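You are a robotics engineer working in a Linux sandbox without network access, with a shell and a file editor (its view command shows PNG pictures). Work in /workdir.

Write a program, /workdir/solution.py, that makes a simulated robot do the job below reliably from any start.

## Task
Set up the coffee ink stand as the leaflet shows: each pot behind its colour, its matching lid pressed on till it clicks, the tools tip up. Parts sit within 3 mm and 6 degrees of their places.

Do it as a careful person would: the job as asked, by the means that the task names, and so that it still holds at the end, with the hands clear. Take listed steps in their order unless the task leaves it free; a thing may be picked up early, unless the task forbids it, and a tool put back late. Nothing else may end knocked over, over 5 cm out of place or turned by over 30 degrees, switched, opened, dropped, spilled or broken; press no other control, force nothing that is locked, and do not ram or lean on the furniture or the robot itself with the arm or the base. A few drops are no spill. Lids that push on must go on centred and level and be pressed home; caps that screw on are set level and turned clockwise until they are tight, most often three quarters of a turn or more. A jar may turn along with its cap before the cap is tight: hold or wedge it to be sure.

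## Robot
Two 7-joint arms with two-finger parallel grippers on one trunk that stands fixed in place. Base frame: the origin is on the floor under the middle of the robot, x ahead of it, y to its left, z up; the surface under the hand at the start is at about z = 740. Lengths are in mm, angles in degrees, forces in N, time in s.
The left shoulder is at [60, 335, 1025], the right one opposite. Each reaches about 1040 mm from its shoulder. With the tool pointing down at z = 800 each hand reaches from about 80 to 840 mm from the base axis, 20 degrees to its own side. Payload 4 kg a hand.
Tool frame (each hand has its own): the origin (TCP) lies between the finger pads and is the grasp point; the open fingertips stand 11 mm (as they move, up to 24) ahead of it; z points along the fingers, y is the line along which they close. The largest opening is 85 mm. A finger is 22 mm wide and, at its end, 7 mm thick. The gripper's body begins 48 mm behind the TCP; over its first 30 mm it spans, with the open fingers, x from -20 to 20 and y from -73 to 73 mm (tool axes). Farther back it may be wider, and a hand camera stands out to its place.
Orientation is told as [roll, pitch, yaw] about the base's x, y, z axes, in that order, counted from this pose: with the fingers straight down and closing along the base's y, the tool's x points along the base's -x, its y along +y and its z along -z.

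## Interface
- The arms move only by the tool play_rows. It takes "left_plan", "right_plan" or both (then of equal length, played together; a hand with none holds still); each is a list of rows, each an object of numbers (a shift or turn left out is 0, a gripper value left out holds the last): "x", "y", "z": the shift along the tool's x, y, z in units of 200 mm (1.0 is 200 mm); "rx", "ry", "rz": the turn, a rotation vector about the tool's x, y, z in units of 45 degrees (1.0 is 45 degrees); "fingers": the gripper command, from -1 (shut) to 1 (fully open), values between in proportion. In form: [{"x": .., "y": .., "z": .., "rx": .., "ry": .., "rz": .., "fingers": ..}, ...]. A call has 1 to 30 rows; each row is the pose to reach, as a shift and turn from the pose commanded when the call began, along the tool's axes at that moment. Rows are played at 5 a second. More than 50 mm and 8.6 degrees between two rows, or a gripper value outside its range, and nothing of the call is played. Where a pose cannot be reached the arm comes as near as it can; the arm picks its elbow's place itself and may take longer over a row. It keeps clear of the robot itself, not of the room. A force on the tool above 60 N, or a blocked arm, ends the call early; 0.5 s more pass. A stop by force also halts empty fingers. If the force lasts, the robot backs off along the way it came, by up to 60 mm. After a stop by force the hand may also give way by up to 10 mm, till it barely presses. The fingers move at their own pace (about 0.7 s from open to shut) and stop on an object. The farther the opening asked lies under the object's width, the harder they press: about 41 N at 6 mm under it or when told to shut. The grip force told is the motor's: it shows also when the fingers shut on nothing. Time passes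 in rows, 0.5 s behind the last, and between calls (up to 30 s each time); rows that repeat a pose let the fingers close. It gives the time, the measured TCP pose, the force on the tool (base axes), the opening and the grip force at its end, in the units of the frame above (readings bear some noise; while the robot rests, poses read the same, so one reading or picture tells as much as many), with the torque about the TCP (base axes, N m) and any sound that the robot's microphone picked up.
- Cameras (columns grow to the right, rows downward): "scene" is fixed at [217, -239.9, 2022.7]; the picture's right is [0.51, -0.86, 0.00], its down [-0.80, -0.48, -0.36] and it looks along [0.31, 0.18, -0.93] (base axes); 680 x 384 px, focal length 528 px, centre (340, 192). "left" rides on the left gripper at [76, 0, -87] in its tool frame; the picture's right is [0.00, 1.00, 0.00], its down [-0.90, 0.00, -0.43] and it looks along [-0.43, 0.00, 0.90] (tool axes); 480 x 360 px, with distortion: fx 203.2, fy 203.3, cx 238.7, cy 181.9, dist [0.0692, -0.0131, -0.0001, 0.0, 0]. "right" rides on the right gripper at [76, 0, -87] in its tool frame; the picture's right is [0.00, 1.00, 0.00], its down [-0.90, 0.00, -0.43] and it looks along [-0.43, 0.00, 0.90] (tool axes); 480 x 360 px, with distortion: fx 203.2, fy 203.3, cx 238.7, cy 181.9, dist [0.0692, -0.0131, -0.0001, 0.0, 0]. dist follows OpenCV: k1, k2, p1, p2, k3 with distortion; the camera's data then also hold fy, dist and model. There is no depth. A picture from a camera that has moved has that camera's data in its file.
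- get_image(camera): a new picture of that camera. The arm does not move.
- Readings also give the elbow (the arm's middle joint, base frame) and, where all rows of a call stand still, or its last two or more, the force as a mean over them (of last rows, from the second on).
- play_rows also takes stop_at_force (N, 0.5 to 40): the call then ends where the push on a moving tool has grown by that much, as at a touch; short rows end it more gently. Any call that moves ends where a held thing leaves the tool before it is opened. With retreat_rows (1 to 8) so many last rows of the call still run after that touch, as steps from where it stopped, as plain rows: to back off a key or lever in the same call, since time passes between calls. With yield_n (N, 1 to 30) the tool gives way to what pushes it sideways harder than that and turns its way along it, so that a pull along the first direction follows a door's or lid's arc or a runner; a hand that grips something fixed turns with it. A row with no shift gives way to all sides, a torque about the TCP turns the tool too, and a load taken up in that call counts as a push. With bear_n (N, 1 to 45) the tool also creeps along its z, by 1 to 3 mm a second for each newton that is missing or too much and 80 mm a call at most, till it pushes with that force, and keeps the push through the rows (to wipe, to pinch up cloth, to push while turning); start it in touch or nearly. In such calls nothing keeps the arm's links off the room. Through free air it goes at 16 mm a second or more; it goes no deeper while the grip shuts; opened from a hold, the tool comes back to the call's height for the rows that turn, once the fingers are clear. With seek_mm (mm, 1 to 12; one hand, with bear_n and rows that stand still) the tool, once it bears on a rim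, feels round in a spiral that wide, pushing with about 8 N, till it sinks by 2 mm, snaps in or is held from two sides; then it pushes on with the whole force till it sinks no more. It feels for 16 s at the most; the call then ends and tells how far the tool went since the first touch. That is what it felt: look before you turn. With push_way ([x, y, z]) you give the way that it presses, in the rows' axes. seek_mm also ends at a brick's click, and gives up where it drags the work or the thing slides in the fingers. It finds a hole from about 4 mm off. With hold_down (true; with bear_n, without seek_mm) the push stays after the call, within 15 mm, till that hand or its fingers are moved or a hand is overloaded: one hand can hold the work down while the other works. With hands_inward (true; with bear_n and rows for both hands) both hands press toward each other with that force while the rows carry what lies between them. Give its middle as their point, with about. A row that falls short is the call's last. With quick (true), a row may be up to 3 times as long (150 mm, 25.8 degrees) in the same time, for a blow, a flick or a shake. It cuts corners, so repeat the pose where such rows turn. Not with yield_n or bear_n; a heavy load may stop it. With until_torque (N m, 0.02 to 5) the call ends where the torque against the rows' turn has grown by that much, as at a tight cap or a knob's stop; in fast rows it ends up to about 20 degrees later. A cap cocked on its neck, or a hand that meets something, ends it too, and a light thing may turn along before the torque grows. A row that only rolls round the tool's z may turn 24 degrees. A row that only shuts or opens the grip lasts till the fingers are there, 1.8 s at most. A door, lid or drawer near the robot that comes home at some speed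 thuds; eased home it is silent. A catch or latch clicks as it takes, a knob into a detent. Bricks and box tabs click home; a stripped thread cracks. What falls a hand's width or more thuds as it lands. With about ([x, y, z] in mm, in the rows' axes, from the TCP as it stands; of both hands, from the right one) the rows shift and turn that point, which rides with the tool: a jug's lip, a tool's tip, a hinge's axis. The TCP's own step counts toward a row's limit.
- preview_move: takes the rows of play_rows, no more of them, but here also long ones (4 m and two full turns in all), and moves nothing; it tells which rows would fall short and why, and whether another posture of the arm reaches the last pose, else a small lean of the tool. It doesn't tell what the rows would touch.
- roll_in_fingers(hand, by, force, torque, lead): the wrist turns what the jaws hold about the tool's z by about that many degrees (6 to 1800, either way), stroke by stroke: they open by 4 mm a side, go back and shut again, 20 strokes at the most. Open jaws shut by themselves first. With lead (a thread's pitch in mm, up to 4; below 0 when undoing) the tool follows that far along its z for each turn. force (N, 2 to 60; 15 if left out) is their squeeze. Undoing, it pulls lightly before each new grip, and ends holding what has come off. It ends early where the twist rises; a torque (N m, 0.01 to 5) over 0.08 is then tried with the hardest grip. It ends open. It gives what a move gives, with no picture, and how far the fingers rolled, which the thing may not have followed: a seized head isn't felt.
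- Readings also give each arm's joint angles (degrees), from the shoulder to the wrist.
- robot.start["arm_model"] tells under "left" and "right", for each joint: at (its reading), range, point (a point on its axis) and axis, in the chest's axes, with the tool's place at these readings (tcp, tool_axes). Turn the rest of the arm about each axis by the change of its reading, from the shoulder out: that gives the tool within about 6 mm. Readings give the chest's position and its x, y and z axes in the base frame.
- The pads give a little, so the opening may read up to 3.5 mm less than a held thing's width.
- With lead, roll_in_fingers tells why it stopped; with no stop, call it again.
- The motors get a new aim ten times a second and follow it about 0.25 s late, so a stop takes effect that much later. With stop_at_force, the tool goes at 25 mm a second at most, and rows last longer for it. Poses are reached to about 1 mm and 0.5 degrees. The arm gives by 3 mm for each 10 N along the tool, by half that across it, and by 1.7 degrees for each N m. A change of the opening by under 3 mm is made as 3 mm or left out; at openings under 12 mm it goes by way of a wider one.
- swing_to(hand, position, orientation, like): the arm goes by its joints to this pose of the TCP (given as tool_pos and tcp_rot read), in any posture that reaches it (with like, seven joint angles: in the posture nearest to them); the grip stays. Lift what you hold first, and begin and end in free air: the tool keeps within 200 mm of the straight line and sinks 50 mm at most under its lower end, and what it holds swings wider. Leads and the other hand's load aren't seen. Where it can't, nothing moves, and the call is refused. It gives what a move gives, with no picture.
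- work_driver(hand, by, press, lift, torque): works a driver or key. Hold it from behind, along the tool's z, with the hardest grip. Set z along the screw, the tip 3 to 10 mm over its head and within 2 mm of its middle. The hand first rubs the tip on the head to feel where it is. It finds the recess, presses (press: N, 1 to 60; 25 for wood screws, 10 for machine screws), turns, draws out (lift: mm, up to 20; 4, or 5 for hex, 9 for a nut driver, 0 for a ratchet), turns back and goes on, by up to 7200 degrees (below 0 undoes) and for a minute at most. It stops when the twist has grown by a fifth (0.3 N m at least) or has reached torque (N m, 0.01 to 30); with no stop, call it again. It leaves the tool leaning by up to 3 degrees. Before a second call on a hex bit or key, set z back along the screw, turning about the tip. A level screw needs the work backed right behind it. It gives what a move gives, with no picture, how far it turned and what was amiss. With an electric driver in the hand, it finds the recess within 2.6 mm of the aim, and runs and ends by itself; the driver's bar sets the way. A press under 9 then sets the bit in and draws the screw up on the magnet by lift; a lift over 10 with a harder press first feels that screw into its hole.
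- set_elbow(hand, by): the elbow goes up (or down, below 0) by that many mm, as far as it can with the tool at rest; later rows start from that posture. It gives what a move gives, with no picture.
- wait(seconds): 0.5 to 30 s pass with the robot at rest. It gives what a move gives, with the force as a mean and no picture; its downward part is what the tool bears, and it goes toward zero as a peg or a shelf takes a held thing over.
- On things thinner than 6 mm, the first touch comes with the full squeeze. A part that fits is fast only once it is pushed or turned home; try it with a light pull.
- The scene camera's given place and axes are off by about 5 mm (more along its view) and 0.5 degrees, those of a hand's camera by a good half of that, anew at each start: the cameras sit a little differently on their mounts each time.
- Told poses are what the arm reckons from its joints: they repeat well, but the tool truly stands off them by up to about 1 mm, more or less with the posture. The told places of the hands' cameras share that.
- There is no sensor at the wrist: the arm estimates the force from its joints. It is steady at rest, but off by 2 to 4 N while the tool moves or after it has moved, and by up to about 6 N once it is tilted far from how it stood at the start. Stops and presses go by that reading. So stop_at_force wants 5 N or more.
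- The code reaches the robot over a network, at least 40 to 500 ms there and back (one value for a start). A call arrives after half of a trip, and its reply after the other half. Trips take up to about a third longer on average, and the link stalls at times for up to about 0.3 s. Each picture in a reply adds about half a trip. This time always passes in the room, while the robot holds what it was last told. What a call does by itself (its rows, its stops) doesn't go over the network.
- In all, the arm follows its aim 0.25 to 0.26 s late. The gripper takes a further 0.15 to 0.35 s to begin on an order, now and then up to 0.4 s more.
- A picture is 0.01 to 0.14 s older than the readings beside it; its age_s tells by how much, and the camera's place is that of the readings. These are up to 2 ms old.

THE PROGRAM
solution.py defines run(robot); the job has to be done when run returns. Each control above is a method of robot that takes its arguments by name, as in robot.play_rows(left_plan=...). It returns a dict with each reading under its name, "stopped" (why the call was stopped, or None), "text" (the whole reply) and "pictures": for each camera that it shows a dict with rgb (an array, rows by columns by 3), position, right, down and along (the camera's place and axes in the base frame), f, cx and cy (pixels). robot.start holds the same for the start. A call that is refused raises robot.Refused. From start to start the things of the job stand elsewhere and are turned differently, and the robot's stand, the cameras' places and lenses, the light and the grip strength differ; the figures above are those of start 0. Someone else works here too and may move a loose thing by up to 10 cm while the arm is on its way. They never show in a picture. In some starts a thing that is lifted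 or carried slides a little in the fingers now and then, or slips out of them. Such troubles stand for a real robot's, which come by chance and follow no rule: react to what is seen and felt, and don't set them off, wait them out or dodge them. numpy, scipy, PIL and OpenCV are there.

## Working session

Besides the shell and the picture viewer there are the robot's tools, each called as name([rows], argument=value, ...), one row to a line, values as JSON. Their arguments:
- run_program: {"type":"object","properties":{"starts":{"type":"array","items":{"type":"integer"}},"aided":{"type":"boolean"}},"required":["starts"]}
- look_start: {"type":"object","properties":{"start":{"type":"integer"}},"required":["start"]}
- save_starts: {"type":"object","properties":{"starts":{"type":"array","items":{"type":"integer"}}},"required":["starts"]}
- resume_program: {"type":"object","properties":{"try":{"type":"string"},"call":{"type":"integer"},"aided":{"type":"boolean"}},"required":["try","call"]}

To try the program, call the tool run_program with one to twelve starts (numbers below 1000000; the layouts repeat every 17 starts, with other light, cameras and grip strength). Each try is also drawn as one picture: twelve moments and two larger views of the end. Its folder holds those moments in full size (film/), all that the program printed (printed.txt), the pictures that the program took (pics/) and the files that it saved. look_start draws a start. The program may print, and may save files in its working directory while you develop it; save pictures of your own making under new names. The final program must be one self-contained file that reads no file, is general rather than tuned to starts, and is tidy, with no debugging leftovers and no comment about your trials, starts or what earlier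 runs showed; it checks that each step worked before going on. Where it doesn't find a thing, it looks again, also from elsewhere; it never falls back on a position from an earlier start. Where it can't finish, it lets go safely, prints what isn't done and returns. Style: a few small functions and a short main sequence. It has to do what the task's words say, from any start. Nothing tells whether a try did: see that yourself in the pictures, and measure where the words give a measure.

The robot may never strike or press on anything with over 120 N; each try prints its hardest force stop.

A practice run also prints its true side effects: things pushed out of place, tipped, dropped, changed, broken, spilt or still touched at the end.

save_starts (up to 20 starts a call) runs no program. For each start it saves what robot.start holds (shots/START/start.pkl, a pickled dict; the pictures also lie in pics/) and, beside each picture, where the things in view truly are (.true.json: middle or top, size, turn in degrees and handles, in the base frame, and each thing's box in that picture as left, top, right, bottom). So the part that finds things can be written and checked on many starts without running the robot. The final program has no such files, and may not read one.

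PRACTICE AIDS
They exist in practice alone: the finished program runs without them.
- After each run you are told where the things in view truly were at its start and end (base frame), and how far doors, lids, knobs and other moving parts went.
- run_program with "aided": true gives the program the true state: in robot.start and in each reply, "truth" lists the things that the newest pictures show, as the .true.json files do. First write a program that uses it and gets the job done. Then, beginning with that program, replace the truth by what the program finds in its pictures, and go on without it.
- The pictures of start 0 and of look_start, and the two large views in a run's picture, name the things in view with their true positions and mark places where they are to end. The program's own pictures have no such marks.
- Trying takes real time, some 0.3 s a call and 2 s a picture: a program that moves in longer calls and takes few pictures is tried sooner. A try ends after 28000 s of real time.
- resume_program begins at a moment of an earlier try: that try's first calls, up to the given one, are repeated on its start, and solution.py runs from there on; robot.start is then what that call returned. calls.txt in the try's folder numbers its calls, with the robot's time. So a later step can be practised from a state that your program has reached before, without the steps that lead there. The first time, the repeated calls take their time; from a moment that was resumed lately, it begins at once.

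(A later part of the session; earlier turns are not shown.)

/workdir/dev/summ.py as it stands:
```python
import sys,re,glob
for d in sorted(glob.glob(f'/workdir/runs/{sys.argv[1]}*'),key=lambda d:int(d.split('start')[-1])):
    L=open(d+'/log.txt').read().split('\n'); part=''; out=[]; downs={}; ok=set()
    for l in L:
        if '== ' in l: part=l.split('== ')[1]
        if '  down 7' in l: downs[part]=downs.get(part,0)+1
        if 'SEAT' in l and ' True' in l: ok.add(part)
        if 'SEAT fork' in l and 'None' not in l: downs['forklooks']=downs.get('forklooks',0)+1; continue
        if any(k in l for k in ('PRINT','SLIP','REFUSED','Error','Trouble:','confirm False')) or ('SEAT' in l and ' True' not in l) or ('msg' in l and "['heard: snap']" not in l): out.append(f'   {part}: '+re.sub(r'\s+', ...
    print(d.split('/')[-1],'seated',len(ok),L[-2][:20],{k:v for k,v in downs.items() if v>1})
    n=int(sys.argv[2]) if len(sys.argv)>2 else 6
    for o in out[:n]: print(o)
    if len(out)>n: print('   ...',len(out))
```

```bash
cd /workdir; python3 dev/summ.py 015 6
```

```text
015_start1 seated 7 [407 454s] end {}
   yellow lid: [329 364s] PRINT yellow lid: the right arm is held up; looking again
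   yellow lid: [334 370s] confirm False [332, 334] score 1.0 [542.3 82.3 778.6] [0.69, 0.88]
   yellow lid: [338 373s] confirm False [336, 338] score 1.0 [541.7 82.2 780.4] [0.67, 0.67]
   yellow lid: [338 373s] SEAT yellow lid None False true-this [ 1. -53.6 0.3] tilt 0
   yellow lid: [346 383s] PRINT yellow lid: the right arm is held up; looking again
   yellow lid: [351 388s] confirm False [349, 351] score 1.0 [542.4 82. 785.2] [0.53, 0.47]
   ... 19
015_start3 seated 11 [665 884s] end {'right post': 4, 'pen': 4}
   orange pot: [106 145s] confirm False [106] score 0.87 [515.9 54.2 748.6] [0.2]
   orange pot: [106 145s] PRINT orange pot: the orange pot is no longer where it was; looking again
   orange pot: [111 151s] confirm False [109, 111] score 0.87 [ 539.8 -122.4 758.5] [0.44, 0.42]
   orange pot: [115 155s] confirm False [113, 115] score 0.87 [ 539.9 -122.3 755. ] [0.54, 0.62]
   orange pot: [115 155s] SEAT orange pot None False true-this [ 1.1 -55.8 0.5] tilt 0
   right post: [439 578s] PRINT right post: the left arm is held up; looking again
   ... 17
015_start4 seated 14 [665 876s] end {'forklooks': 4}
   orange lid: [308 387s] PRINT orange lid: the right arm is held up; looking again
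015_start6 seated 11 [728 883s] end {'yellow lid': 2, 'pen': 6}
   yellow pot: [147 180s] confirm False [147] score 0.95 [614.2 269.5 748.7] [0.33]
   yellow pot: [147 180s] PRINT yellow pot: the yellow pot is no longer where it was; looking again
   yellow pot: [152 186s] confirm False [150, 152] score 0.95 [540.1 82.3 759.5] [0.47, 0.38]
   yellow pot: [156 190s] confirm False [154, 156] score 0.95 [539.2 81.8 756.2] [0.57, 0.48]
   yellow pot: [156 190s] SEAT yellow pot None False true-this [ 1.6 -54.1 0.4] tilt 0
   yellow lid: [363 437s] PRINT yellow lid: the right arm is held up; looking again
   ... 16
015_start7 seated 2 [141 164s] end {}
   orange pot: <run_path>.Trouble: the orange pot was not found
015_start9 seated 2 [156 219s] end {'red pot': 3}
   orange pot: <run_path>.Trouble: the orange pot was not found
```

```bash
cd /workdir; ls; ls runs | tail -20; wc -l src/*.py; cat src/p1_geometry.py src/p2_kit.py
```

```text
__pycache__
dev
pics
runs
shots
solution.py
src
start0
v
010_start3
011_start0
011_start11
011_start14
011_start2
011_start5
011_start8
012_start14
012_start8
013_start1
013_start14
013_start3
013_start8
014_start1
015_start1
015_start3
015_start4
015_start6
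015_start7
015_start9
   70 src/p1_geometry.py
  130 src/p2_kit.py
  176 src/p3_vision.py
  104 src/p4_hand.py
  129 src/p5_find.py
  192 src/p6_work.py
  801 total
"""Sets up the coffee ink stand in the leaflet's order: pots, lids, posts, rail, tools.

Parts are found by their colours and measured by fitting their outlines to the pictures of the hand
cameras. Poses are 4x4 matrices in mm; the origin of a part is the middle of its foot.
"""
from dataclasses import dataclass, field

import cv2
import numpy as np
from numpy.linalg import inv, norm
from scipy.ndimage import gaussian_filter1d
from scipy.optimize import least_squares, linear_sum_assignment
from scipy.spatial.transform import Rotation


class Trouble(Exception):
    """A step did not work."""


# ---------------------------------------------------------------- geometry

def frame(x=0.0, y=0.0, z=0.0, roll=0.0, pitch=0.0, yaw=0.0):
    pose = np.eye(4)
    pose[:3, :3] = Rotation.from_euler("xyz", [roll, pitch, yaw], degrees=True).as_matrix()
    pose[:3, 3] = x, y, z
    return pose


def place_of(pose):
    return pose[:3, 3]


def angles_of(pose):
    return Rotation.from_matrix(pose[:3, :3]).as_euler("xyz", degrees=True)


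def lean_of(pose):
    return np.degrees(np.arccos(np.clip(pose[2, 2], -1, 1)))


def raised(pose, height):
    return frame(z=height) @ pose


def apply(pose, points):
    return points @ pose[:3, :3].T + place_of(pose)


def span(low, high, step):
    return np.linspace(low, high, int(round((high - low) / step)) + 1)


def grid(xs, ys, zs):
    return np.stack(np.meshgrid(xs, ys, zs), -1).reshape(-1, 3).astype(float)


def arc(radius, z, start=-180, end=180, centre=(0, 0), step=12):
    turn = np.radians(span(start, end, step))
    return np.c_[centre[0] + radius * np.cos(turn), centre[1] + radius * np.sin(turn), z + 0 * turn]


def line(start, end, step=3):
    return np.linspace(start, end, int(norm(np.subtract(end, start)) / step) + 2)


def rectangle(half_x, half_y, z, step=5):
    corners = [(half_x, half_y, z), (-half_x, half_y, z), (-half_x, -half_y, z), (half_x, -half_y, z)]
    return [line(corners[k - 1], corners[k], step) for k in range(4)]


# ---------------------------------------------------------------- the kit

TABLE_HEIGHT, MAT_THICKNESS, BASE_HEIGHT = 740, 9, 22
INKS = ("black", "red", "orange", "yellow")
POCKET_X, POCKET_YS, POCKET_RADIUS = -24, (-82.5, -27.5, 27.5, 82.5), 18.6
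RACK_X, RACK_HOLES = 34, {-92: 4.5, -48: 6.1, 0: 5.1, 48: 7.8, 92: 4.5}


@dataclass(eq=False)
class Shape:
    """How a thing looks. The x axis of a round one is taken to face the camera."""
    spots: list                                 # (colour, points that show it)
    edges: list                                 # polylines along its visible edges
    walls: list = field(default_factory=list)   # (radius, bottom, top) of a round thing
    skin: str = "anything"                      # its edges count only next to this colour

    def between(self, low, high):
        """What is left to see between two heights."""
        def kept(points):
            return points[(points[:, 2] >= low) & (points[:, 2] <= high)]

        return Shape([(colour, kept(points)) for colour, points in self.spots if len(kept(points))],
                     [kept(curve) for curve in self.edges if len(kept(curve)) > 1],
                     [(radius, max(bottom, low), min(top, high)) for radius, bottom, top in self.walls
                      if bottom < high and top > low], self.skin)


def rack_holes(x, z):
    return [arc(radius, z, centre=(x, y), step=18) for y, radius in RACK_HOLES.items()]


def pot_shape(ink):
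    return Shape([(ink, np.vstack([arc(17.4, z, -60, 60, step=30) for z in (19, 24)])),
                  ("white", np.vstack([arc(14.2, 38, step=30), arc(16, 33, -60, 60, step=20)])),
                  ("not white", arc(6, 36, step=60))],
                 [arc(15.2, 38, 100, 260), arc(13, 38), arc(17.4, 28.4, -66, 66), arc(17.4, 15.7, -66, 66)],
                 [(17.4, 15, 28)])


def lid_shape(ink):
    return Shape([(ink, np.vstack([arc(6, 12, step=90), arc(15, 12, step=30), arc(18.5, 4, -40, 40, step=20)])),
                  ("not " + ink, arc(23, 12, 75, 285, step=15))],
                 [arc(18.4, 11.7, 90, 270, step=8), arc(18.4, 0.3, -60, 60, step=8)],
                 [(18.4, 1, 11)])


def rod_shape(colour, walls, top_radius):
    on = [grid(0.8 * radius, [-radius / 2, radius / 2], span(low + 2, high - 2, 6)) for radius, low, high in walls]
    beside = [grid(0, [-radius - 4, radius + 4], span(low + 2, high - 2, 6)) for radius, low, high in walls]
    ends = [arc(walls[0][0], walls[0][1], -72, 72, step=8), arc(top_radius, walls[-1][2], -72, 72, step=8)]
    return Shape([(colour, np.vstack(on)), ("not " + colour, np.vstack(beside))], ends, walls)


def post_shape():
    body = rod_shape("brass", [(7.8, 12, 54)], 7.8)
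    return Shape(body.spots, body.edges + [arc(3.4, 65.7, 110, 250, step=16)], body.walls + [(3.7, 1, 7), (3.7, 58, 65)])


def fork_shape():
    profile = [(0, 0), (4, 0), (7.2, 5), (6.5, 62), (6.1, 73), (4.2, 93), (10.8, 107), (11, 118), (10, 144)]
    edges = [line((0, side * y0, z0), (0, side * y1, z1), 2)
             for side in (-1, 1) for (y0, z0), (y1, z1) in zip(profile, profile[1:])]
    return Shape([("white", np.vstack([grid(0, [-2.5, 2.5], span(3, 99, 6)), grid(0, [-8, 0, 8], [109, 115])])),
                  ("not white", np.vstack([grid(0, [-11, 11], span(3, 93, 6)), grid(0, [-15, 15], [105, 112])]))], edges)


BASE = Shape([("brown", grid([-48, 5, 20, 48], span(-108, 108, 36), BASE_HEIGHT)),
              ("mat", np.vstack(rectangle(80, 141, 11, step=30))),
              ("not brown", np.vstack(rectangle(66, 127, 11, step=30)))],
             rectangle(54, 115, BASE_HEIGHT) + rack_holes(RACK_X, BASE_HEIGHT)
             + [arc(POCKET_RADIUS, BASE_HEIGHT, centre=(POCKET_X, y)) for y in POCKET_YS], skin="brown")
RAIL = Shape([("brown", grid([-9, 0, 9], [-103, -75, -62, -24, 24, 62, 75, 103], 10)),
              ("not brown", grid([-28, 28], span(-100, 100, 25), 5)),
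              ("not brown", grid([-9, 0, 9], [-118, 118], 5))],
             rectangle(14, 108, 10) + rack_holes(0, 10), skin="brown")
POST = post_shape()
PEN = rod_shape("green", [(4.8, 2, 45), (5.25, 45, 126)], 3.1)
BRUSH = rod_shape("blue", [(4.0, 2, 45), (4.15, 45, 117)], 3.2)
FORK = fork_shape()


@dataclass(eq=False)
class Kind:
    """How one kind of part is handled."""
    width: float            # between the fingers
    grip: tuple             # height of the grip on the part, and how far ahead of the TCP it lies
    pitch: float            # of the hand
    lift: float             # of its foot above the mat while it is carried
    depth: float            # how far it goes down into or onto its seat
    rests: tuple = (0,)     # heights of its foot above the mat at which it may stand ready
    sunk: tuple = (0, 0)    # how much of it is hidden where it stands ready, and in its seat
    held_top: float = 99    # up to where it is seen in the fingers

    @property
    def stuck_above(self):
        """Higher than this over its seat, the part rests on a rim."""
        return max(3, self.depth / 10)


POT_KIND = Kind(35, (26, 17), -15, 54, 14, (0, -MAT_THICKNESS, BASE_HEIGHT), (0, 14))
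LID_KIND = Kind(37, (3, 23), -8, 62, 7, (0, -MAT_THICKNESS, BASE_HEIGHT))
POST_KIND = Kind(16, (39, 10), -30, 50, 12, (2,), (12, 12))
RAIL_KIND = Kind(28, (0, 23.5), 0, 90, 12, (8, 0))
PEN_KIND = Kind(11, (106, 6), -30, 90, 66, sunk=(41, 68), held_top=88)
BRUSH_KIND = Kind(9, (106, 6), -30, 90, 66, sunk=(41, 68), held_top=88)
FORK_KIND = Kind(22, (117, 6), -30, 90, 66, sunk=(41, 68), held_top=92)


@dataclass(eq=False)
class Part:
    name: str
    shape: Shape
    kind: Kind
    seat: np.ndarray        # its pose in the base's frame
    onto: "Part" = None     # the part that takes it


def leaflet_steps(pockets):
    """The parts in the order in which they go on; pockets gives the y of each ink's pocket."""
    base = Part("base", BASE, None, frame())
    pots = {ink: Part(f"{ink} pot", pot_shape(ink), POT_KIND, frame(POCKET_X, pockets[ink], 8), base) for ink in INKS}
    lids = [Part(f"{ink} lid", lid_shape(ink), LID_KIND, pot.seat @ frame(z=31), pot) for ink, pot in pots.items()]
    posts = [Part(f"{side} post", POST, POST_KIND, frame(RACK_X, y, 10), base) for side, y in (("right", -92), ("left", 92))]
    rail = Part("rail", RAIL, RAIL_KIND, frame(RACK_X, 0, 64), base)
    tools = [Part("pen", PEN, PEN_KIND, frame(RACK_X, -48, 8), rail),
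             Part("brush", BRUSH, BRUSH_KIND, frame(RACK_X, 0, 8), rail),
             Part("fork", FORK, FORK_KIND, frame(RACK_X, 48, 8), rail)]
    return [*pots.values(), *lids, *posts, rail, *tools]
```

```bash
cd /workdir; cat src/p3_vision.py src/p4_hand.py
```

```text
# ---------------------------------------------------------------- seeing

MAT_COLOUR = np.array([97, 127, 109])


def colour_masks(rgb, balance):
    """Which pixels show which colour; brightness is judged against the mat's."""
    smooth = cv2.GaussianBlur(rgb, (0, 0), 0.7)
    glaring = smooth > 248
    balanced = np.where(glaring, smooth, np.minimum(smooth * balance, 255)).astype(np.float32)
    hue, saturation, value = cv2.split(cv2.cvtColor(balanced / 255, cv2.COLOR_RGB2HSV))
    hue = (hue + 60) % 360 - 60

    def tone(low, high, least):
        return (hue > low) & (hue < high) & (saturation > least)

    mat = tone(75, 195, 0.1)
    value = value / (np.median(value[mat]) if mat.any() else 0.5)
    amber = np.where(glaring[..., 0], 47, 38)   # overexposed orange turns yellowish
    return {"mat": mat & (value > 0.45),
            "black": (value < 0.75) & (saturation * value < np.where(value < 0.4, 0.17, 0.11)),
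            "white": (value > 0.8) & (saturation < 0.3) & ~(mat & (saturation > 0.14)),
            "brown": tone(0, 32, 0.18) & (saturation < 0.72) & (value < 1.5),
            "red": tone(-20, 14, 0.45) & (value > 0.5),
            "orange": tone(16, amber, 0.58) & (saturation * value > 0.62),
            "yellow": tone(amber, 68, 0.5) & (value > 0.8),
            "brass": tone(25, 75, 0.6) & (value < 1.5),
            "green": tone(85, 145, 0.42),
            "blue": tone(200, 250, 0.35)}


def camera_pose(picture):
    pose = np.eye(4)
    pose[:3] = np.column_stack([picture[key] for key in ("right", "down", "along", "position")])
    return pose


class View:
    """A picture of a hand camera, with the camera's pose and the pixels that the gripper leaves clear."""

    def __init__(self, picture, hand):
        self.pose = camera_pose(picture) @ hand.mount
        self.focal = np.array([picture["f"], picture.get("fy", picture["f"])])
        self.centre = np.array([picture["cx"], picture["cy"]])
        self.bend = picture.get("dist", (0, 0))[:2]
        self.rgb = np.asarray(picture["rgb"], np.float32)
        self.clear = np.zeros(self.rgb.shape[:2], np.uint8)
        self.clear[4:-45, 4:-4] = 1
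        self.hide_gripper(hand)
        self.masks = colour_masks(self.rgb, hand.balance)
        self.masks.update({"not " + colour: ~mask for colour, mask in self.masks.items()}, anything=self.clear > 0)

    def hide(self, points, margin=0):
        hull = cv2.convexHull(self.pixels(points).astype(np.int32))
        cv2.fillConvexPoly(self.clear, hull, 0)
        cv2.polylines(self.clear, [hull], True, 0, 1 + 2 * margin)

    def hide_gripper(self, hand):
        gap = hand.opening / 2
        tip = 32.5 - np.sqrt(57.15 ** 2 - (gap - 5) ** 2)
        finger = [(12, gap - 1, tip - 1), (12, gap + 9, tip - 1), (12, gap + 18, tip + 45), (12, gap - 1, tip + 70)]
        links = [(19, gap, tip + 42), (14, gap + 34, tip + 40), (19, 2, 85), (14, 90, 80)]
        for corners in (finger, links):
            for side in (-1, 1):
                self.hide(apply(hand.pose, np.vstack([np.multiply(corners, (face, side, 1)) for face in (-1, 1)])))

    def pixels(self, points, remount=np.eye(4)):
        local = apply(inv(self.pose @ remount), points)
        flat = local[..., :2] / np.maximum(local[..., 2:], 1)
        square = np.minimum((flat ** 2).sum(-1, keepdims=True), 3)
        return flat * (1 + self.bend[0] * square + self.bend[1] * square ** 2) * self.focal + self.centre

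    def shows(self, colour, pixels):
        mask = self.masks[colour]
        column, row = np.moveaxis(np.clip(pixels + 0.5, 0, np.subtract(mask.shape[::-1], 1)).astype(int), -1, 0)
        return mask[row, column] & (self.clear[row, column] > 0)

    def edge_offsets(self, pixels, normals, reach):
        """How far along each normal the clearest nearby edge lies; NaN where there is none."""
        steps = span(-reach - 2, reach + 2, 0.25)
        probes = (pixels[:, None] + steps[:, None] * normals[:, None]).astype(np.float32)
        profile = cv2.remap(self.rgb, probes[..., 0], probes[..., 1], cv2.INTER_CUBIC, borderMode=cv2.BORDER_REPLICATE)
        slope = norm(gaussian_filter1d(profile, 2.5, axis=1, order=1), axis=2) * 4
        peaks = (slope >= np.roll(slope, 1, 1)) & (slope > np.roll(slope, -1, 1)) & (abs(steps) <= reach) & (slope > 6)
        best = (peaks * slope * np.exp(-(steps / reach) ** 2)).argmax(1)
        return np.where(peaks.any(1), steps[best], np.nan)


def eye_bearing(shape, pose, shifts, view):
    """Direction (as a complex number) in which a round part sees the camera, for each shift of it."""
    eye = apply(inv(pose), place_of(view.pose)) - shifts
    return eye[..., 0] + 1j * eye[..., 1] if shape.walls else np.ones(eye.shape[:-1])


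def turned(points, bearing):
    flat = (points[..., 0] + 1j * points[..., 1]) * np.exp(1j * np.angle(bearing))
    return np.stack(np.broadcast_arrays(flat.real, flat.imag, points[..., 2]), -1)


def likeness(shape, pose, shifts, views):
    """How well the views show the shape's colours (0 to 1), for each shift along the pose's axes."""
    score = np.ones(len(shifts))
    for colour, points in shape.spots:
        alive = score > 0.25
        hits = seen = 0
        for view in views:
            bearing = eye_bearing(shape, pose, shifts[alive, None], view)
            pixels = view.pixels(apply(pose, turned(points, bearing) + shifts[alive, None]))
            hits = hits + view.shows(colour, pixels).mean(1)
            seen = seen + view.shows("anything", pixels).mean(1)
        score[alive] *= hits / np.maximum(seen, 0.6 * len(views))
        score[~alive] = 0
    return score ** (1 / len(shape.spots))


def best_match(shape, poses, shifts, views):
    """The shifted pose at which the colours agree best, and how well they do."""
    scores = np.array([likeness(shape, pose, shifts, views) for pose in poses])
    which, best = np.unravel_index(scores.argmax(), scores.shape)
    plateau = (scores[which] > scores.max() - 0.02) & (norm(shifts - shifts[best], axis=1) < 15)
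    return poses[which] @ frame(*shifts[plateau].mean(0)), scores.max()


def sighted_edges(shape, pose, view, reach):
    """Points of the outline that are in view, the pixels where edges lie near them, and their normals."""
    bearing = eye_bearing(shape, pose, np.zeros(3), view)
    curves = list(shape.edges)
    for radius, bottom, top in shape.walls:
        x = radius * min(radius / abs(bearing), 0.9)
        y = np.sqrt(radius ** 2 - x ** 2)
        curves += [line((x, side * y, bottom), (x, side * y, top), 2) for side in (-1, 1)]
    ends = turned(np.vstack([np.stack([curve[:-1], curve[1:]], 1) for curve in curves]), bearing)
    pixels = view.pixels(apply(pose, ends))
    normals = (pixels[:, 1] - pixels[:, 0])[:, ::-1] * (1, -1)
    normals /= norm(normals, axis=1, keepdims=True) + 1e-9
    middles = pixels.mean(1)
    found = middles + normals * view.edge_offsets(middles, normals, reach)[:, None]
    clear = view.shows("anything", middles) & np.any([view.shows(shape.skin, middles + k * normals) for k in (-3, 3)], 0)
    return ends.mean(1)[clear], found[clear], normals[clear]


def agreement(shape, pose, view):
    """The share of the outline in view that lies on an edge of the picture."""
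    points, found, _ = sighted_edges(shape, pose, view, 2.5)
    return (norm(view.pixels(apply(pose, points)) - found, axis=1) < 1.3).sum() / max(len(points), 20)


def adjust(shape, pose, views, slack, reaches):
    """Lays the outline on the pictures' edges. Slack tells how far the pose (six values: shifts and turns
    along its own axes) and the camera's mount (six more) may be off. Gives the pose and the mount's change."""
    slack = np.asarray(slack, float)
    scale = np.diag(slack)[:, slack > 0]

    def changed(guess):
        change = scale @ guess
        return pose @ frame(*change[:6]), frame(*change[6:])

    def misses(guess, sightings, reach):
        moved, remount = changed(guess)
        gaps = np.concatenate([((view.pixels(apply(moved, points), remount) - found) * normals).sum(1)
                               for view, (points, found, normals) in zip(views, sightings)])
        gaps = np.nan_to_num(gaps) / (reach / 4)
        return np.r_[np.sign(gaps) * np.sqrt(np.log1p(gaps ** 2)), guess]

    guess = np.zeros(scale.shape[1])
    for reach in reaches:
        moved, remount = changed(guess)
        sightings = [sighted_edges(shape, view.pose @ inv(view.pose @ remount) @ moved, view, reach) for view in views]
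        guess = least_squares(misses, guess, args=(sightings, reach), max_nfev=12).x
    return changed(guess)


def fit(shape, pose, views, slack, reaches=(6, 4, 2.5, 2)):
    return adjust(shape, pose, views, slack, reaches)[0]


# ---------------------------------------------------------------- the hands

FINGERS_DOWN = np.diag([-1.0, 1.0, -1.0, 1.0])
ELBOW_OUT = [-10, 25, -45, 82, 18, 78, 145]     # joint angles of a posture that leaves the wrist free to turn
HAND_LENGTH, ARM_LENGTH = 310, 715              # from the wrist to the TCP, and at most to the shoulder
FREE_HEIGHT = 215                               # above the mat, the open fingers pass over the whole kit


class Hand:
    """One arm with its camera. In a hand's pose z points away from the fingertips."""

    def __init__(self, robot, side):
        self.robot, self.side, self.sign = robot, side, 1 if side == "left" else -1
        self.mount = frame()        # correction of the camera's told pose
        self.balance = np.ones(3)   # gains that take the camera's colour cast out
        self.base = None            # the stand's base, as this arm reckons it
        self.clicks = 0
        self.read(robot.start)
        self.aim = self.pose
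        self.eye = inv(self.pose) @ camera_pose(robot.start["pictures"][side])
        self.shoulder = np.add(robot.start["chest position"], (60, self.sign * 335, 0))

    def read(self, reply):
        self.pose = frame(*reply[f"{self.side}_tool_pos"], *reply[f"{self.side}_tcp_rot"])
        self.opening = reply[f"{self.side}_grip_width"]
        self.clicks += any(text.startswith("heard") and ("snap" in text or "click" in text)
                           for text in reply["text"].splitlines())

    def look(self):
        picture = self.robot.get_image(camera=self.side)["pictures"][self.side]
        self.pose = camera_pose(picture) @ inv(self.eye)
        return View(picture, self)

    def swing(self, goal):
        self.read(self.robot.swing_to(hand=self.side, position=place_of(goal).tolist(),
                                      orientation=angles_of(goal).tolist(), like=ELBOW_OUT))
        self.aim = goal if norm(place_of(goal) - place_of(self.pose)) < 3 else self.pose

    def move(self, goal, opening=None, step=40, touch=None, dwell=1):
        """Goes straight to the goal. With touch (N), tells whether that force ended the move."""
        start = self.aim
        change = FINGERS_DOWN @ inv(start) @ goal @ FINGERS_DOWN
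        shift, turn = place_of(change), Rotation.from_matrix(change[:3, :3]).as_rotvec(degrees=True)
        count = int(np.clip(np.ceil(max(norm(shift) / step, norm(turn) / 8)), 1, 30 - dwell))
        fingers = {} if opening is None else {"fingers": opening / 42.5 - 1}
        rows = [dict(zip(("x", "y", "z", "rx", "ry", "rz"), (share * np.r_[shift / 200, turn / 45]).tolist()), **fingers)
                for share in np.minimum(np.arange(1, count + dwell + 1) / count, 1)]
        reply = self.robot.play_rows(**{f"{self.side}_plan": rows}, **({"stop_at_force": touch} if touch else {}))
        self.read(reply)
        stopped = reply["stopped"] or ""
        if touch and "as was asked" in stopped:
            way = place_of(goal) - place_of(start)
            self.aim = frame(*way * ((place_of(self.pose) - place_of(start)) @ way) / (way @ way)) @ start
            return True
        if stopped or "out of reach" in reply["text"]:
            self.aim = self.pose
            raise Trouble(f"the {self.side} arm fell short: {stopped.split(';')[0] or 'out of reach'}")
        self.aim = goal
        if norm(place_of(goal) - place_of(self.pose)) > 6 and norm(shift) > 6:
            raise Trouble(f"the {self.side} arm is held up")
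        return False

    def settle(self, goal, **options):
        """Goes to the goal and takes out what the arm misses it by."""
        if self.move(goal, **options):
            raise Trouble(f"something is in the {self.side} hand's way")
        for _ in range(3):
            miss = place_of(goal) - place_of(self.pose)
            if (abs(miss) < (0.45, 0.45, 1)).all():
                break
            self.move(frame(*miss) @ self.aim)

    def rise(self, height, **options):
        return self.move(raised(self.aim, height), **options)

    def fingers(self, opening, dwell=0):
        self.move(self.aim, opening, dwell=dwell)

    def travel(self, x, y, pitch=-25, yaw=0):
        """Goes up and then, with open fingers, across to a place above the kit."""
        level = self.base[2, 3] + FREE_HEIGHT
        if self.aim[2, 3] < level - 10:
            self.rise(level - self.aim[2, 3])
        self.move(self.within_reach(frame(x, y, level, pitch=pitch, yaw=yaw)), opening=85)

    def within_reach(self, goal):
        """The goal, drawn towards the shoulder at its height as far as the arm's length calls for."""
        wrist = apply(goal, np.array([0, 0, HAND_LENGTH])) - self.shoulder
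        spare = np.sqrt(ARM_LENGTH ** 2 - wrist[2] ** 2) / norm(wrist[:2]) - 1
        return frame(*wrist[:2] * min(spare, 0)) @ goal

    def park(self):
        x, y, _ = apply(self.base, np.array([-120, self.sign * 370, 0]))
        if norm(place_of(self.aim)[:2] - (x, y)) > 20:
            self.travel(x, y, pitch=-20)


def take_turn(hands, hand):
    """Gets the other hand out of this one's way."""
    for other in hands:
        if other is not hand:
            other.park()
```

```bash
cd /workdir; cat src/p5_find.py src/p6_work.py
```

```text
# ---------------------------------------------------------------- finding things

LOOKOUTS = [(-55, 220), (60, 140), (-110, 300), (60, 280), (-110, 100), (0, 20)]    # from the base, to the hand's side
SEARCH_AREA = grid(span(-230, 260, 3), span(-450, 450, 3), 0)                       # from the base


def find_base(robot, hands):
    """The rough pose of the stand's base."""
    poses = [frame(550, 0, TABLE_HEIGHT + MAT_THICKNESS, yaw=yaw) for yaw in span(-42, 42, 6)]
    shifts = grid(span(-300, 300, 5), span(-500, 500, 5), 0)
    for x, y in ((470, 200), (530, 180), (400, 350), (600, 300)):
        for hand in hands:
            hand.swing(frame(x, hand.sign * y, 1040, pitch=-10))
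        pose, score = max((best_match(BASE, poses, shifts, [hand.look()]) for hand in hands), key=lambda match: match[1])
        if score > 0.8:
            return pose
    raise Trouble("the base was not found")


def calibrate(hand):
    """Looks at the base from several sides to learn its pose and how the camera sits on the hand."""
    for attempt in range(3):
        hand.travel(*apply(hand.base, np.array([-20 * attempt, 0, 0]))[:2], pitch=-15)
        views = [hand.look()]
        poses = [hand.base @ frame(yaw=yaw) for yaw in span(-8, 8, 2)]
        rough, score = best_match(BASE, poses, grid(span(-60, 60, 3), span(-60, 60, 3), 0), views)
        if score < 0.8:
            continue
        rough = fit(BASE, rough, views, [10, 10, 10, 0, 0, 4], (8, 6, 4, 2.5))
        for x, y, z, pitch, yaw in ((-10, 80, 105, 0, 90), (-10, 30, 100, -10, 45), (15, 40, 90, 0, 0),
                                    (5, -40, 85, -25, 0), (-30, 40, 100, -15, -25)):
            hand.move(rough @ frame(x, hand.sign * y, z, pitch=pitch, yaw=hand.sign * yaw))
            views.append(hand.look())
        base, remount = adjust(BASE, rough, views, [10, 10, 10, 0.3, 0.3, 3, 4, 4, 4, 1, 1, 1], (14, 10, 7, 4, 2.5, 2, 2))
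        for view in views:
            view.pose = view.pose @ remount
        if min(agreement(BASE, base, view) for view in views) > 0.7:
            gains = MAT_COLOUR / np.median(views[0].rgb[views[0].masks["mat"]], axis=0)
            hand.base, hand.mount, hand.balance = base, hand.mount @ remount, gains / gains.mean()
            return
    raise Trouble(f"the {hand.side} camera could not measure the base")


def read_labels(hand):
    """Which pocket lies behind which colour."""
    for y in (0, 40, -40):
        hand.move(hand.base @ frame(-70, y, 85, pitch=-25))
        view = hand.look()
        labels = [view.pixels(apply(hand.base, grid(-54, pocket + span(-9, 9, 3), [11, 13, 15]))) for pocket in POCKET_YS]
        votes = np.array([[view.shows(ink, label).mean() for label in labels] for ink in INKS])
        inks, pockets = linear_sum_assignment(votes, maximize=True)
        if (votes[inks, pockets] > 0.4).sum() >= 3:
            return {INKS[ink]: POCKET_YS[pocket] for ink, pocket in zip(inks, pockets)}
    raise Trouble("the colour labels could not be read")


def stereo_views(hand, pose, ahead=-20):
    """Two pictures of a place, from its left and its right."""
    views = []
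    for side in (hand.sign, -hand.sign):
        hand.travel(pose[0, 3] + ahead, pose[1, 3] + 60 * side)
        views.append(hand.look())
    return views


def confirmed(shape, pose, views, least=0.6):
    return min(agreement(shape, pose, view) for view in views) > least


def fit_resting(hand, part, pose, views):
    """Measures a part that stands ready, and sets it on the surface that it is seen to stand on."""
    shape, turn = part.shape.between(part.kind.sunk[0], np.inf), 3 if part.kind is RAIL_KIND else 0
    pose = fit(shape, pose, views, [4, 4, 4, 0, 0, turn], (5, 3, 2))
    gap = min(np.subtract(part.kind.rests, (inv(hand.base) @ pose)[2, 3]), key=abs)
    return fit(shape, pose @ frame(z=gap), views, [4, 4, 0, 0, 0, turn], (5, 3, 2)) if abs(gap) < 4.5 else pose


def spot(hand, part, lookout, done):
    """Where the part seems to be from one lookout, or None."""
    x, y = lookout
    hand.travel(*apply(hand.base, np.array([x, hand.sign * y, 0]))[:2], pitch=-30)
    area = SEARCH_AREA[SEARCH_AREA[:, 1] * hand.sign > -20]
    for twin in done:
        if twin.shape is part.shape:
            area = area[norm(area[:, :2] - place_of(twin.seat)[:2], axis=1) > 35]
    yaws = span(-40, 40, 5) if part.kind is RAIL_KIND else [0]
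    poses = [hand.base @ frame(z=part.kind.rests[0], yaw=yaw) for yaw in yaws]
    pose, score = best_match(part.shape.between(part.kind.sunk[0], np.inf), poses, area, [hand.look()])
    return pose if score > 0.7 else None


def find(hands, part, done):
    """Looks for a loose part from one lookout after another. The hand that found it ends first in hands."""
    shape = part.shape.between(part.kind.sunk[0], np.inf)
    nearby = grid(span(-30, 30, 2), span(-30, 30, 2), np.subtract(part.kind.rests, part.kind.rests[0]))
    for hand, lookout in [(hand, lookout) for some in (LOOKOUTS[:2], LOOKOUTS[2:]) for hand in hands for lookout in some]:
        take_turn(hands, hand)
        guess = spot(hand, part, lookout, done)
        if guess is None:
            continue
        views = stereo_views(hand, guess)
        pose, score = best_match(shape, [guess], nearby, views)
        pose = fit_resting(hand, part, pose, views)
        if score > 0.75 and confirmed(shape, pose, views, 0.7):
            hands.sort(key=lambda other: other is not hand)
            return pose, views
    raise Trouble(f"the {part.name} was not found")


def inspect(hand, part):
    """Looks at a part's seat. Tells whether the part sits right and, if it is there at all, its sighting."""
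    shape = part.shape.between(part.kind.sunk[1], np.inf)
    for ahead in (-20, -60):
        views = stereo_views(hand, hand.base @ part.seat, ahead)
        seat = fit(BASE, hand.base, views, [2, 2, 1, 0, 0, 0.5], (4, 3, 2)) @ part.seat
        if part.kind is FORK_KIND:
            guess, _ = best_match(shape, [seat @ frame(pitch=lean) for lean in span(-10, 10, 1)], grid(span(-8, 8, 1), 0, 0), views)
            pose = fit(shape, guess, views, [4, 1, 1, 0.5, 3, 2], (4, 3, 2))
        else:
            pose = fit(shape, seat, views, [1, 1, 2, 0.5, 0.5, 0 if shape.walls else 1], (4, 3, 2))
        if confirmed(shape, pose, views, 0.7):
            return sits_right(part, inv(seat) @ pose), (pose, views)
    return False, None


def sits_right(part, offset):
    return norm(offset[:2, 3]) < 2.3 and abs(offset[2, 3]) < part.kind.stuck_above and lean_of(offset) < 2


# ---------------------------------------------------------------- handling

LANE = 40       # parts are carried along the stand this far behind their seats
NUDGES = [(0, 0), (1.3, 0), (-1.3, 0), (0, 1.3), (0, -1.3), (2.6, 0), (-2.6, 0),
          (1.5, 1.5), (-1.5, -1.5), (1.5, -1.5), (-1.5, 1.5)]


def grip_on(hand, part, pose):
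    """The hand's pose in the frame of a part that it is to take."""
    height, ahead = part.kind.grip
    if part.kind is RAIL_KIND:
        lean = np.interp(hand.sign * pose[1, 3], [40, 160], [30, 12])   # towards the shoulder, for reach
        return frame(z=height, pitch=lean, yaw=90 * hand.sign) @ frame(z=ahead)
    return frame(z=height, pitch=part.kind.pitch) @ frame(z=ahead)


def roomiest_turn(pose, views):
    """Turns the pose of a round part so that the fingers come down on bare mat."""
    footprints = grid([-12, 0, 12], [-40, -34, -28, 28, 34, 40], 8)

    def room(yaw):
        points = apply(pose @ frame(yaw=yaw), footprints)
        return np.any([view.shows("mat", view.pixels(points)) for view in views], 0).mean() - abs(yaw) / 200

    return pose @ frame(yaw=max(span(-45, 45, 15), key=room))


def holds(hand, part):
    return -4.5 < hand.opening - part.kind.width < 3


def pick(hand, part, pose, views):
    """Grips the part and gives its pose in the hand's frame."""
    shape = part.shape.between(part.kind.sunk[0], np.inf)
    if part.kind in (POT_KIND, LID_KIND):
        pose = roomiest_turn(pose, views)
    grip = grip_on(hand, part, pose)
    _, pitch, yaw = angles_of(pose @ grip)
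    hand.travel(pose[0, 3] - 60, pose[1, 3], pitch, yaw)
    for height, options in ((65, {"opening": part.kind.width + 22}), (0, {"step": 5, "touch": 10})):
        hand.settle(raised(pose @ grip, height), **options)
        views = views + [hand.look()]
        pose = fit_resting(hand, part, pose, views)
        if not confirmed(shape, pose, views[-1:]):
            raise Trouble(f"the {part.name} is no longer where it was")
    hand.settle(pose @ grip)
    hand.fingers(0)
    if not holds(hand, part):
        raise Trouble(f"the fingers did not get the {part.name}")
    return inv(hand.pose) @ pose


def regauge(hand, part, hold, view):
    """The part's pose in the hand now; it may have slid."""
    if not holds(hand, part):
        raise Trouble(f"the {part.name} slipped out of the fingers")
    shape, pose = part.shape.between(0, part.kind.held_top), hand.pose @ hold
    slack = [0.3, 0.7, 2, 0, 0, 0] if shape.walls else [0.7, 0.5, 2, 0.5, 0, 0.5]
    fits = {slide: fit(shape, pose @ frame(z=-slide), [view], slack, (4, 3, 2)) for slide in range(0, 19, 3)}

    def merit(slide):
        colours = likeness(shape, fits[slide], np.zeros((1, 3)), [view])[0]
        return agreement(shape, fits[slide], view) + 0.3 * colours - 0.003 * slide

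    return inv(hand.pose) @ fits[max(fits, key=merit)]


def carry(hand, part, hold, goal):
    """Lifts the held part and takes it along the lane till it is abreast of the goal."""
    lane = part.seat[0, 3] + LANE
    _, y, z = place_of(inv(hand.base) @ hand.pose @ hold)
    hand.rise(part.kind.lift - z, step=15)
    for along in (y, (inv(hand.base) @ goal)[1, 3]):
        now = regauge(hand, part, hold, hand.look())
        hand.move(hand.base @ frame(lane, along, part.kind.lift) @ inv(now), step=25)


def sight_seat(hand, part, hold):
    """The part's seat, measured afresh on the thing that is to take it."""
    view = hand.look()
    view.hide(apply(hand.pose @ regauge(hand, part, hold, view), np.vstack(part.shape.edges)), margin=8)
    shape = part.onto.shape
    slack = [1.5, 1.5, 0, 0, 0, 0] if shape.walls else [1.5, 1.5, 0.5, 0, 0, 0.5]
    return fit(shape, hand.base @ part.onto.seat, [view], slack, (5, 3, 2, 2)) @ inv(part.onto.seat) @ part.seat


def insert(hand, part, hold, seat):
    """Lowers the held part into a seat; where it meets the rim, tries again a little aside."""
    now, depth = regauge(hand, part, hold, hand.look()), part.kind.depth
    hand.move(raised(seat, part.kind.lift - (inv(hand.base) @ seat)[2, 3]) @ inv(now), step=25)
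    for x, y in NUDGES:
        now = regauge(hand, part, hold, hand.look())
        hand.settle(seat @ frame(x, y, depth + 6) @ inv(now), step=15)
        hand.rise(-(inv(seat) @ hand.pose @ hold)[2, 3] - 4, step=5, touch=7)
        if min((inv(seat) @ hand.pose @ held)[2, 3] for held in (hold, now)) < part.kind.stuck_above:
            return
        hand.move(seat @ frame(x, y, depth + 12) @ inv(now), step=10)
    raise Trouble(f"the {part.name} does not go into its place")


def transfer(hand, part, pose, views):
    """Takes the part to its seat and lets go of it there; failing that, puts it back."""
    hold = pick(hand, part, pose, views)
    home = hand.pose @ hold
    try:
        carry(hand, part, hold, hand.base @ part.seat)
        insert(hand, part, hold, sight_seat(hand, part, hold))
    except Trouble:
        if holds(hand, part):
            carry(hand, part, hold, home)
            insert(hand, part, hold, home)
        raise
    finally:
        hand.fingers(part.kind.width + 11)
        hand.rise(30, step=15)


def press_lid(hand, lid, clicks):
    """Presses on the middle of a lid with the shut fingertips, harder each time, till it clicks."""
    hand.move(hand.base @ lid.seat @ frame(z=55), opening=0)
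    hand.settle(hand.base @ lid.seat @ frame(z=46))
    for force in (12, 20, 28, 34, 40):
        hand.rise(-18, step=4, touch=force)
        if hand.clicks > clicks:
            break
    hand.rise(40)
    if hand.clicks == clicks:
        raise Trouble(f"the {lid.name} did not click")


def stand_upright(hand, fork):
    """Pinches the fork by its faces, sets it squarely on its foot in the middle of its hole and eases off."""
    grip = hand.base @ fork.seat @ frame(z=128, yaw=90 * hand.sign)
    hand.travel(*place_of(grip)[:2], pitch=0, yaw=angles_of(grip)[2])
    hand.move(raised(grip, 55), opening=50)
    hand.settle(grip, step=5, touch=10)
    hand.fingers(12)
    hand.fingers(0)
    hand.settle(raised(grip, 3))
    hand.rise(-6, step=2, touch=5)
    hand.fingers(6, dwell=6)
    hand.fingers(14)
    hand.fingers(50)
    hand.rise(55, step=20)


def straighten(hands, fork):
    """The flat fork can lean in its round hole; stands it up till it stays upright."""
    hands.sort(key=lambda hand: -hand.sign * (hand.base @ fork.seat)[1, 3])
    take_turn(hands, hands[0])
    for _ in range(12):
        stand_upright(hands[0], fork)
        right, sighting = inspect(hands[0], fork)
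        if right or not sighting:
            break
    return right, sighting


def install(hands, part, done):
    """Puts one part in its place and makes sure by eye that it sits there."""
    sighting = None
    for _ in range(5):
        pose, views = sighting or find(hands, part, done)
        hand, clicks = hands[0], hands[0].clicks
        try:
            transfer(hand, part, pose, views)
            if part.kind is LID_KIND:
                press_lid(hand, part, clicks)
        except Trouble as trouble:
            print(f"{part.name}: {trouble}; looking again")
        right, sighting = inspect(hand, part)
        if part.kind is FORK_KIND and sighting and not right:
            right, sighting = straighten(hands, part)
        if right and (part.kind is not LID_KIND or hand.clicks > clicks):
            return
    raise Trouble(f"the {part.name} could not be put in its place")


def run(robot):
    hands = [Hand(robot, "left"), Hand(robot, "right")]
    done = []
    base = find_base(robot, hands)
    for hand in hands:
        hand.base = base
    for hand in reversed(hands):
        take_turn(hands, hand)
        calibrate(hand)
    for part in leaflet_steps(read_labels(hands[0])):
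        install(hands, part, done)
        done.append(part)
    for hand in hands:
        hand.park()
```

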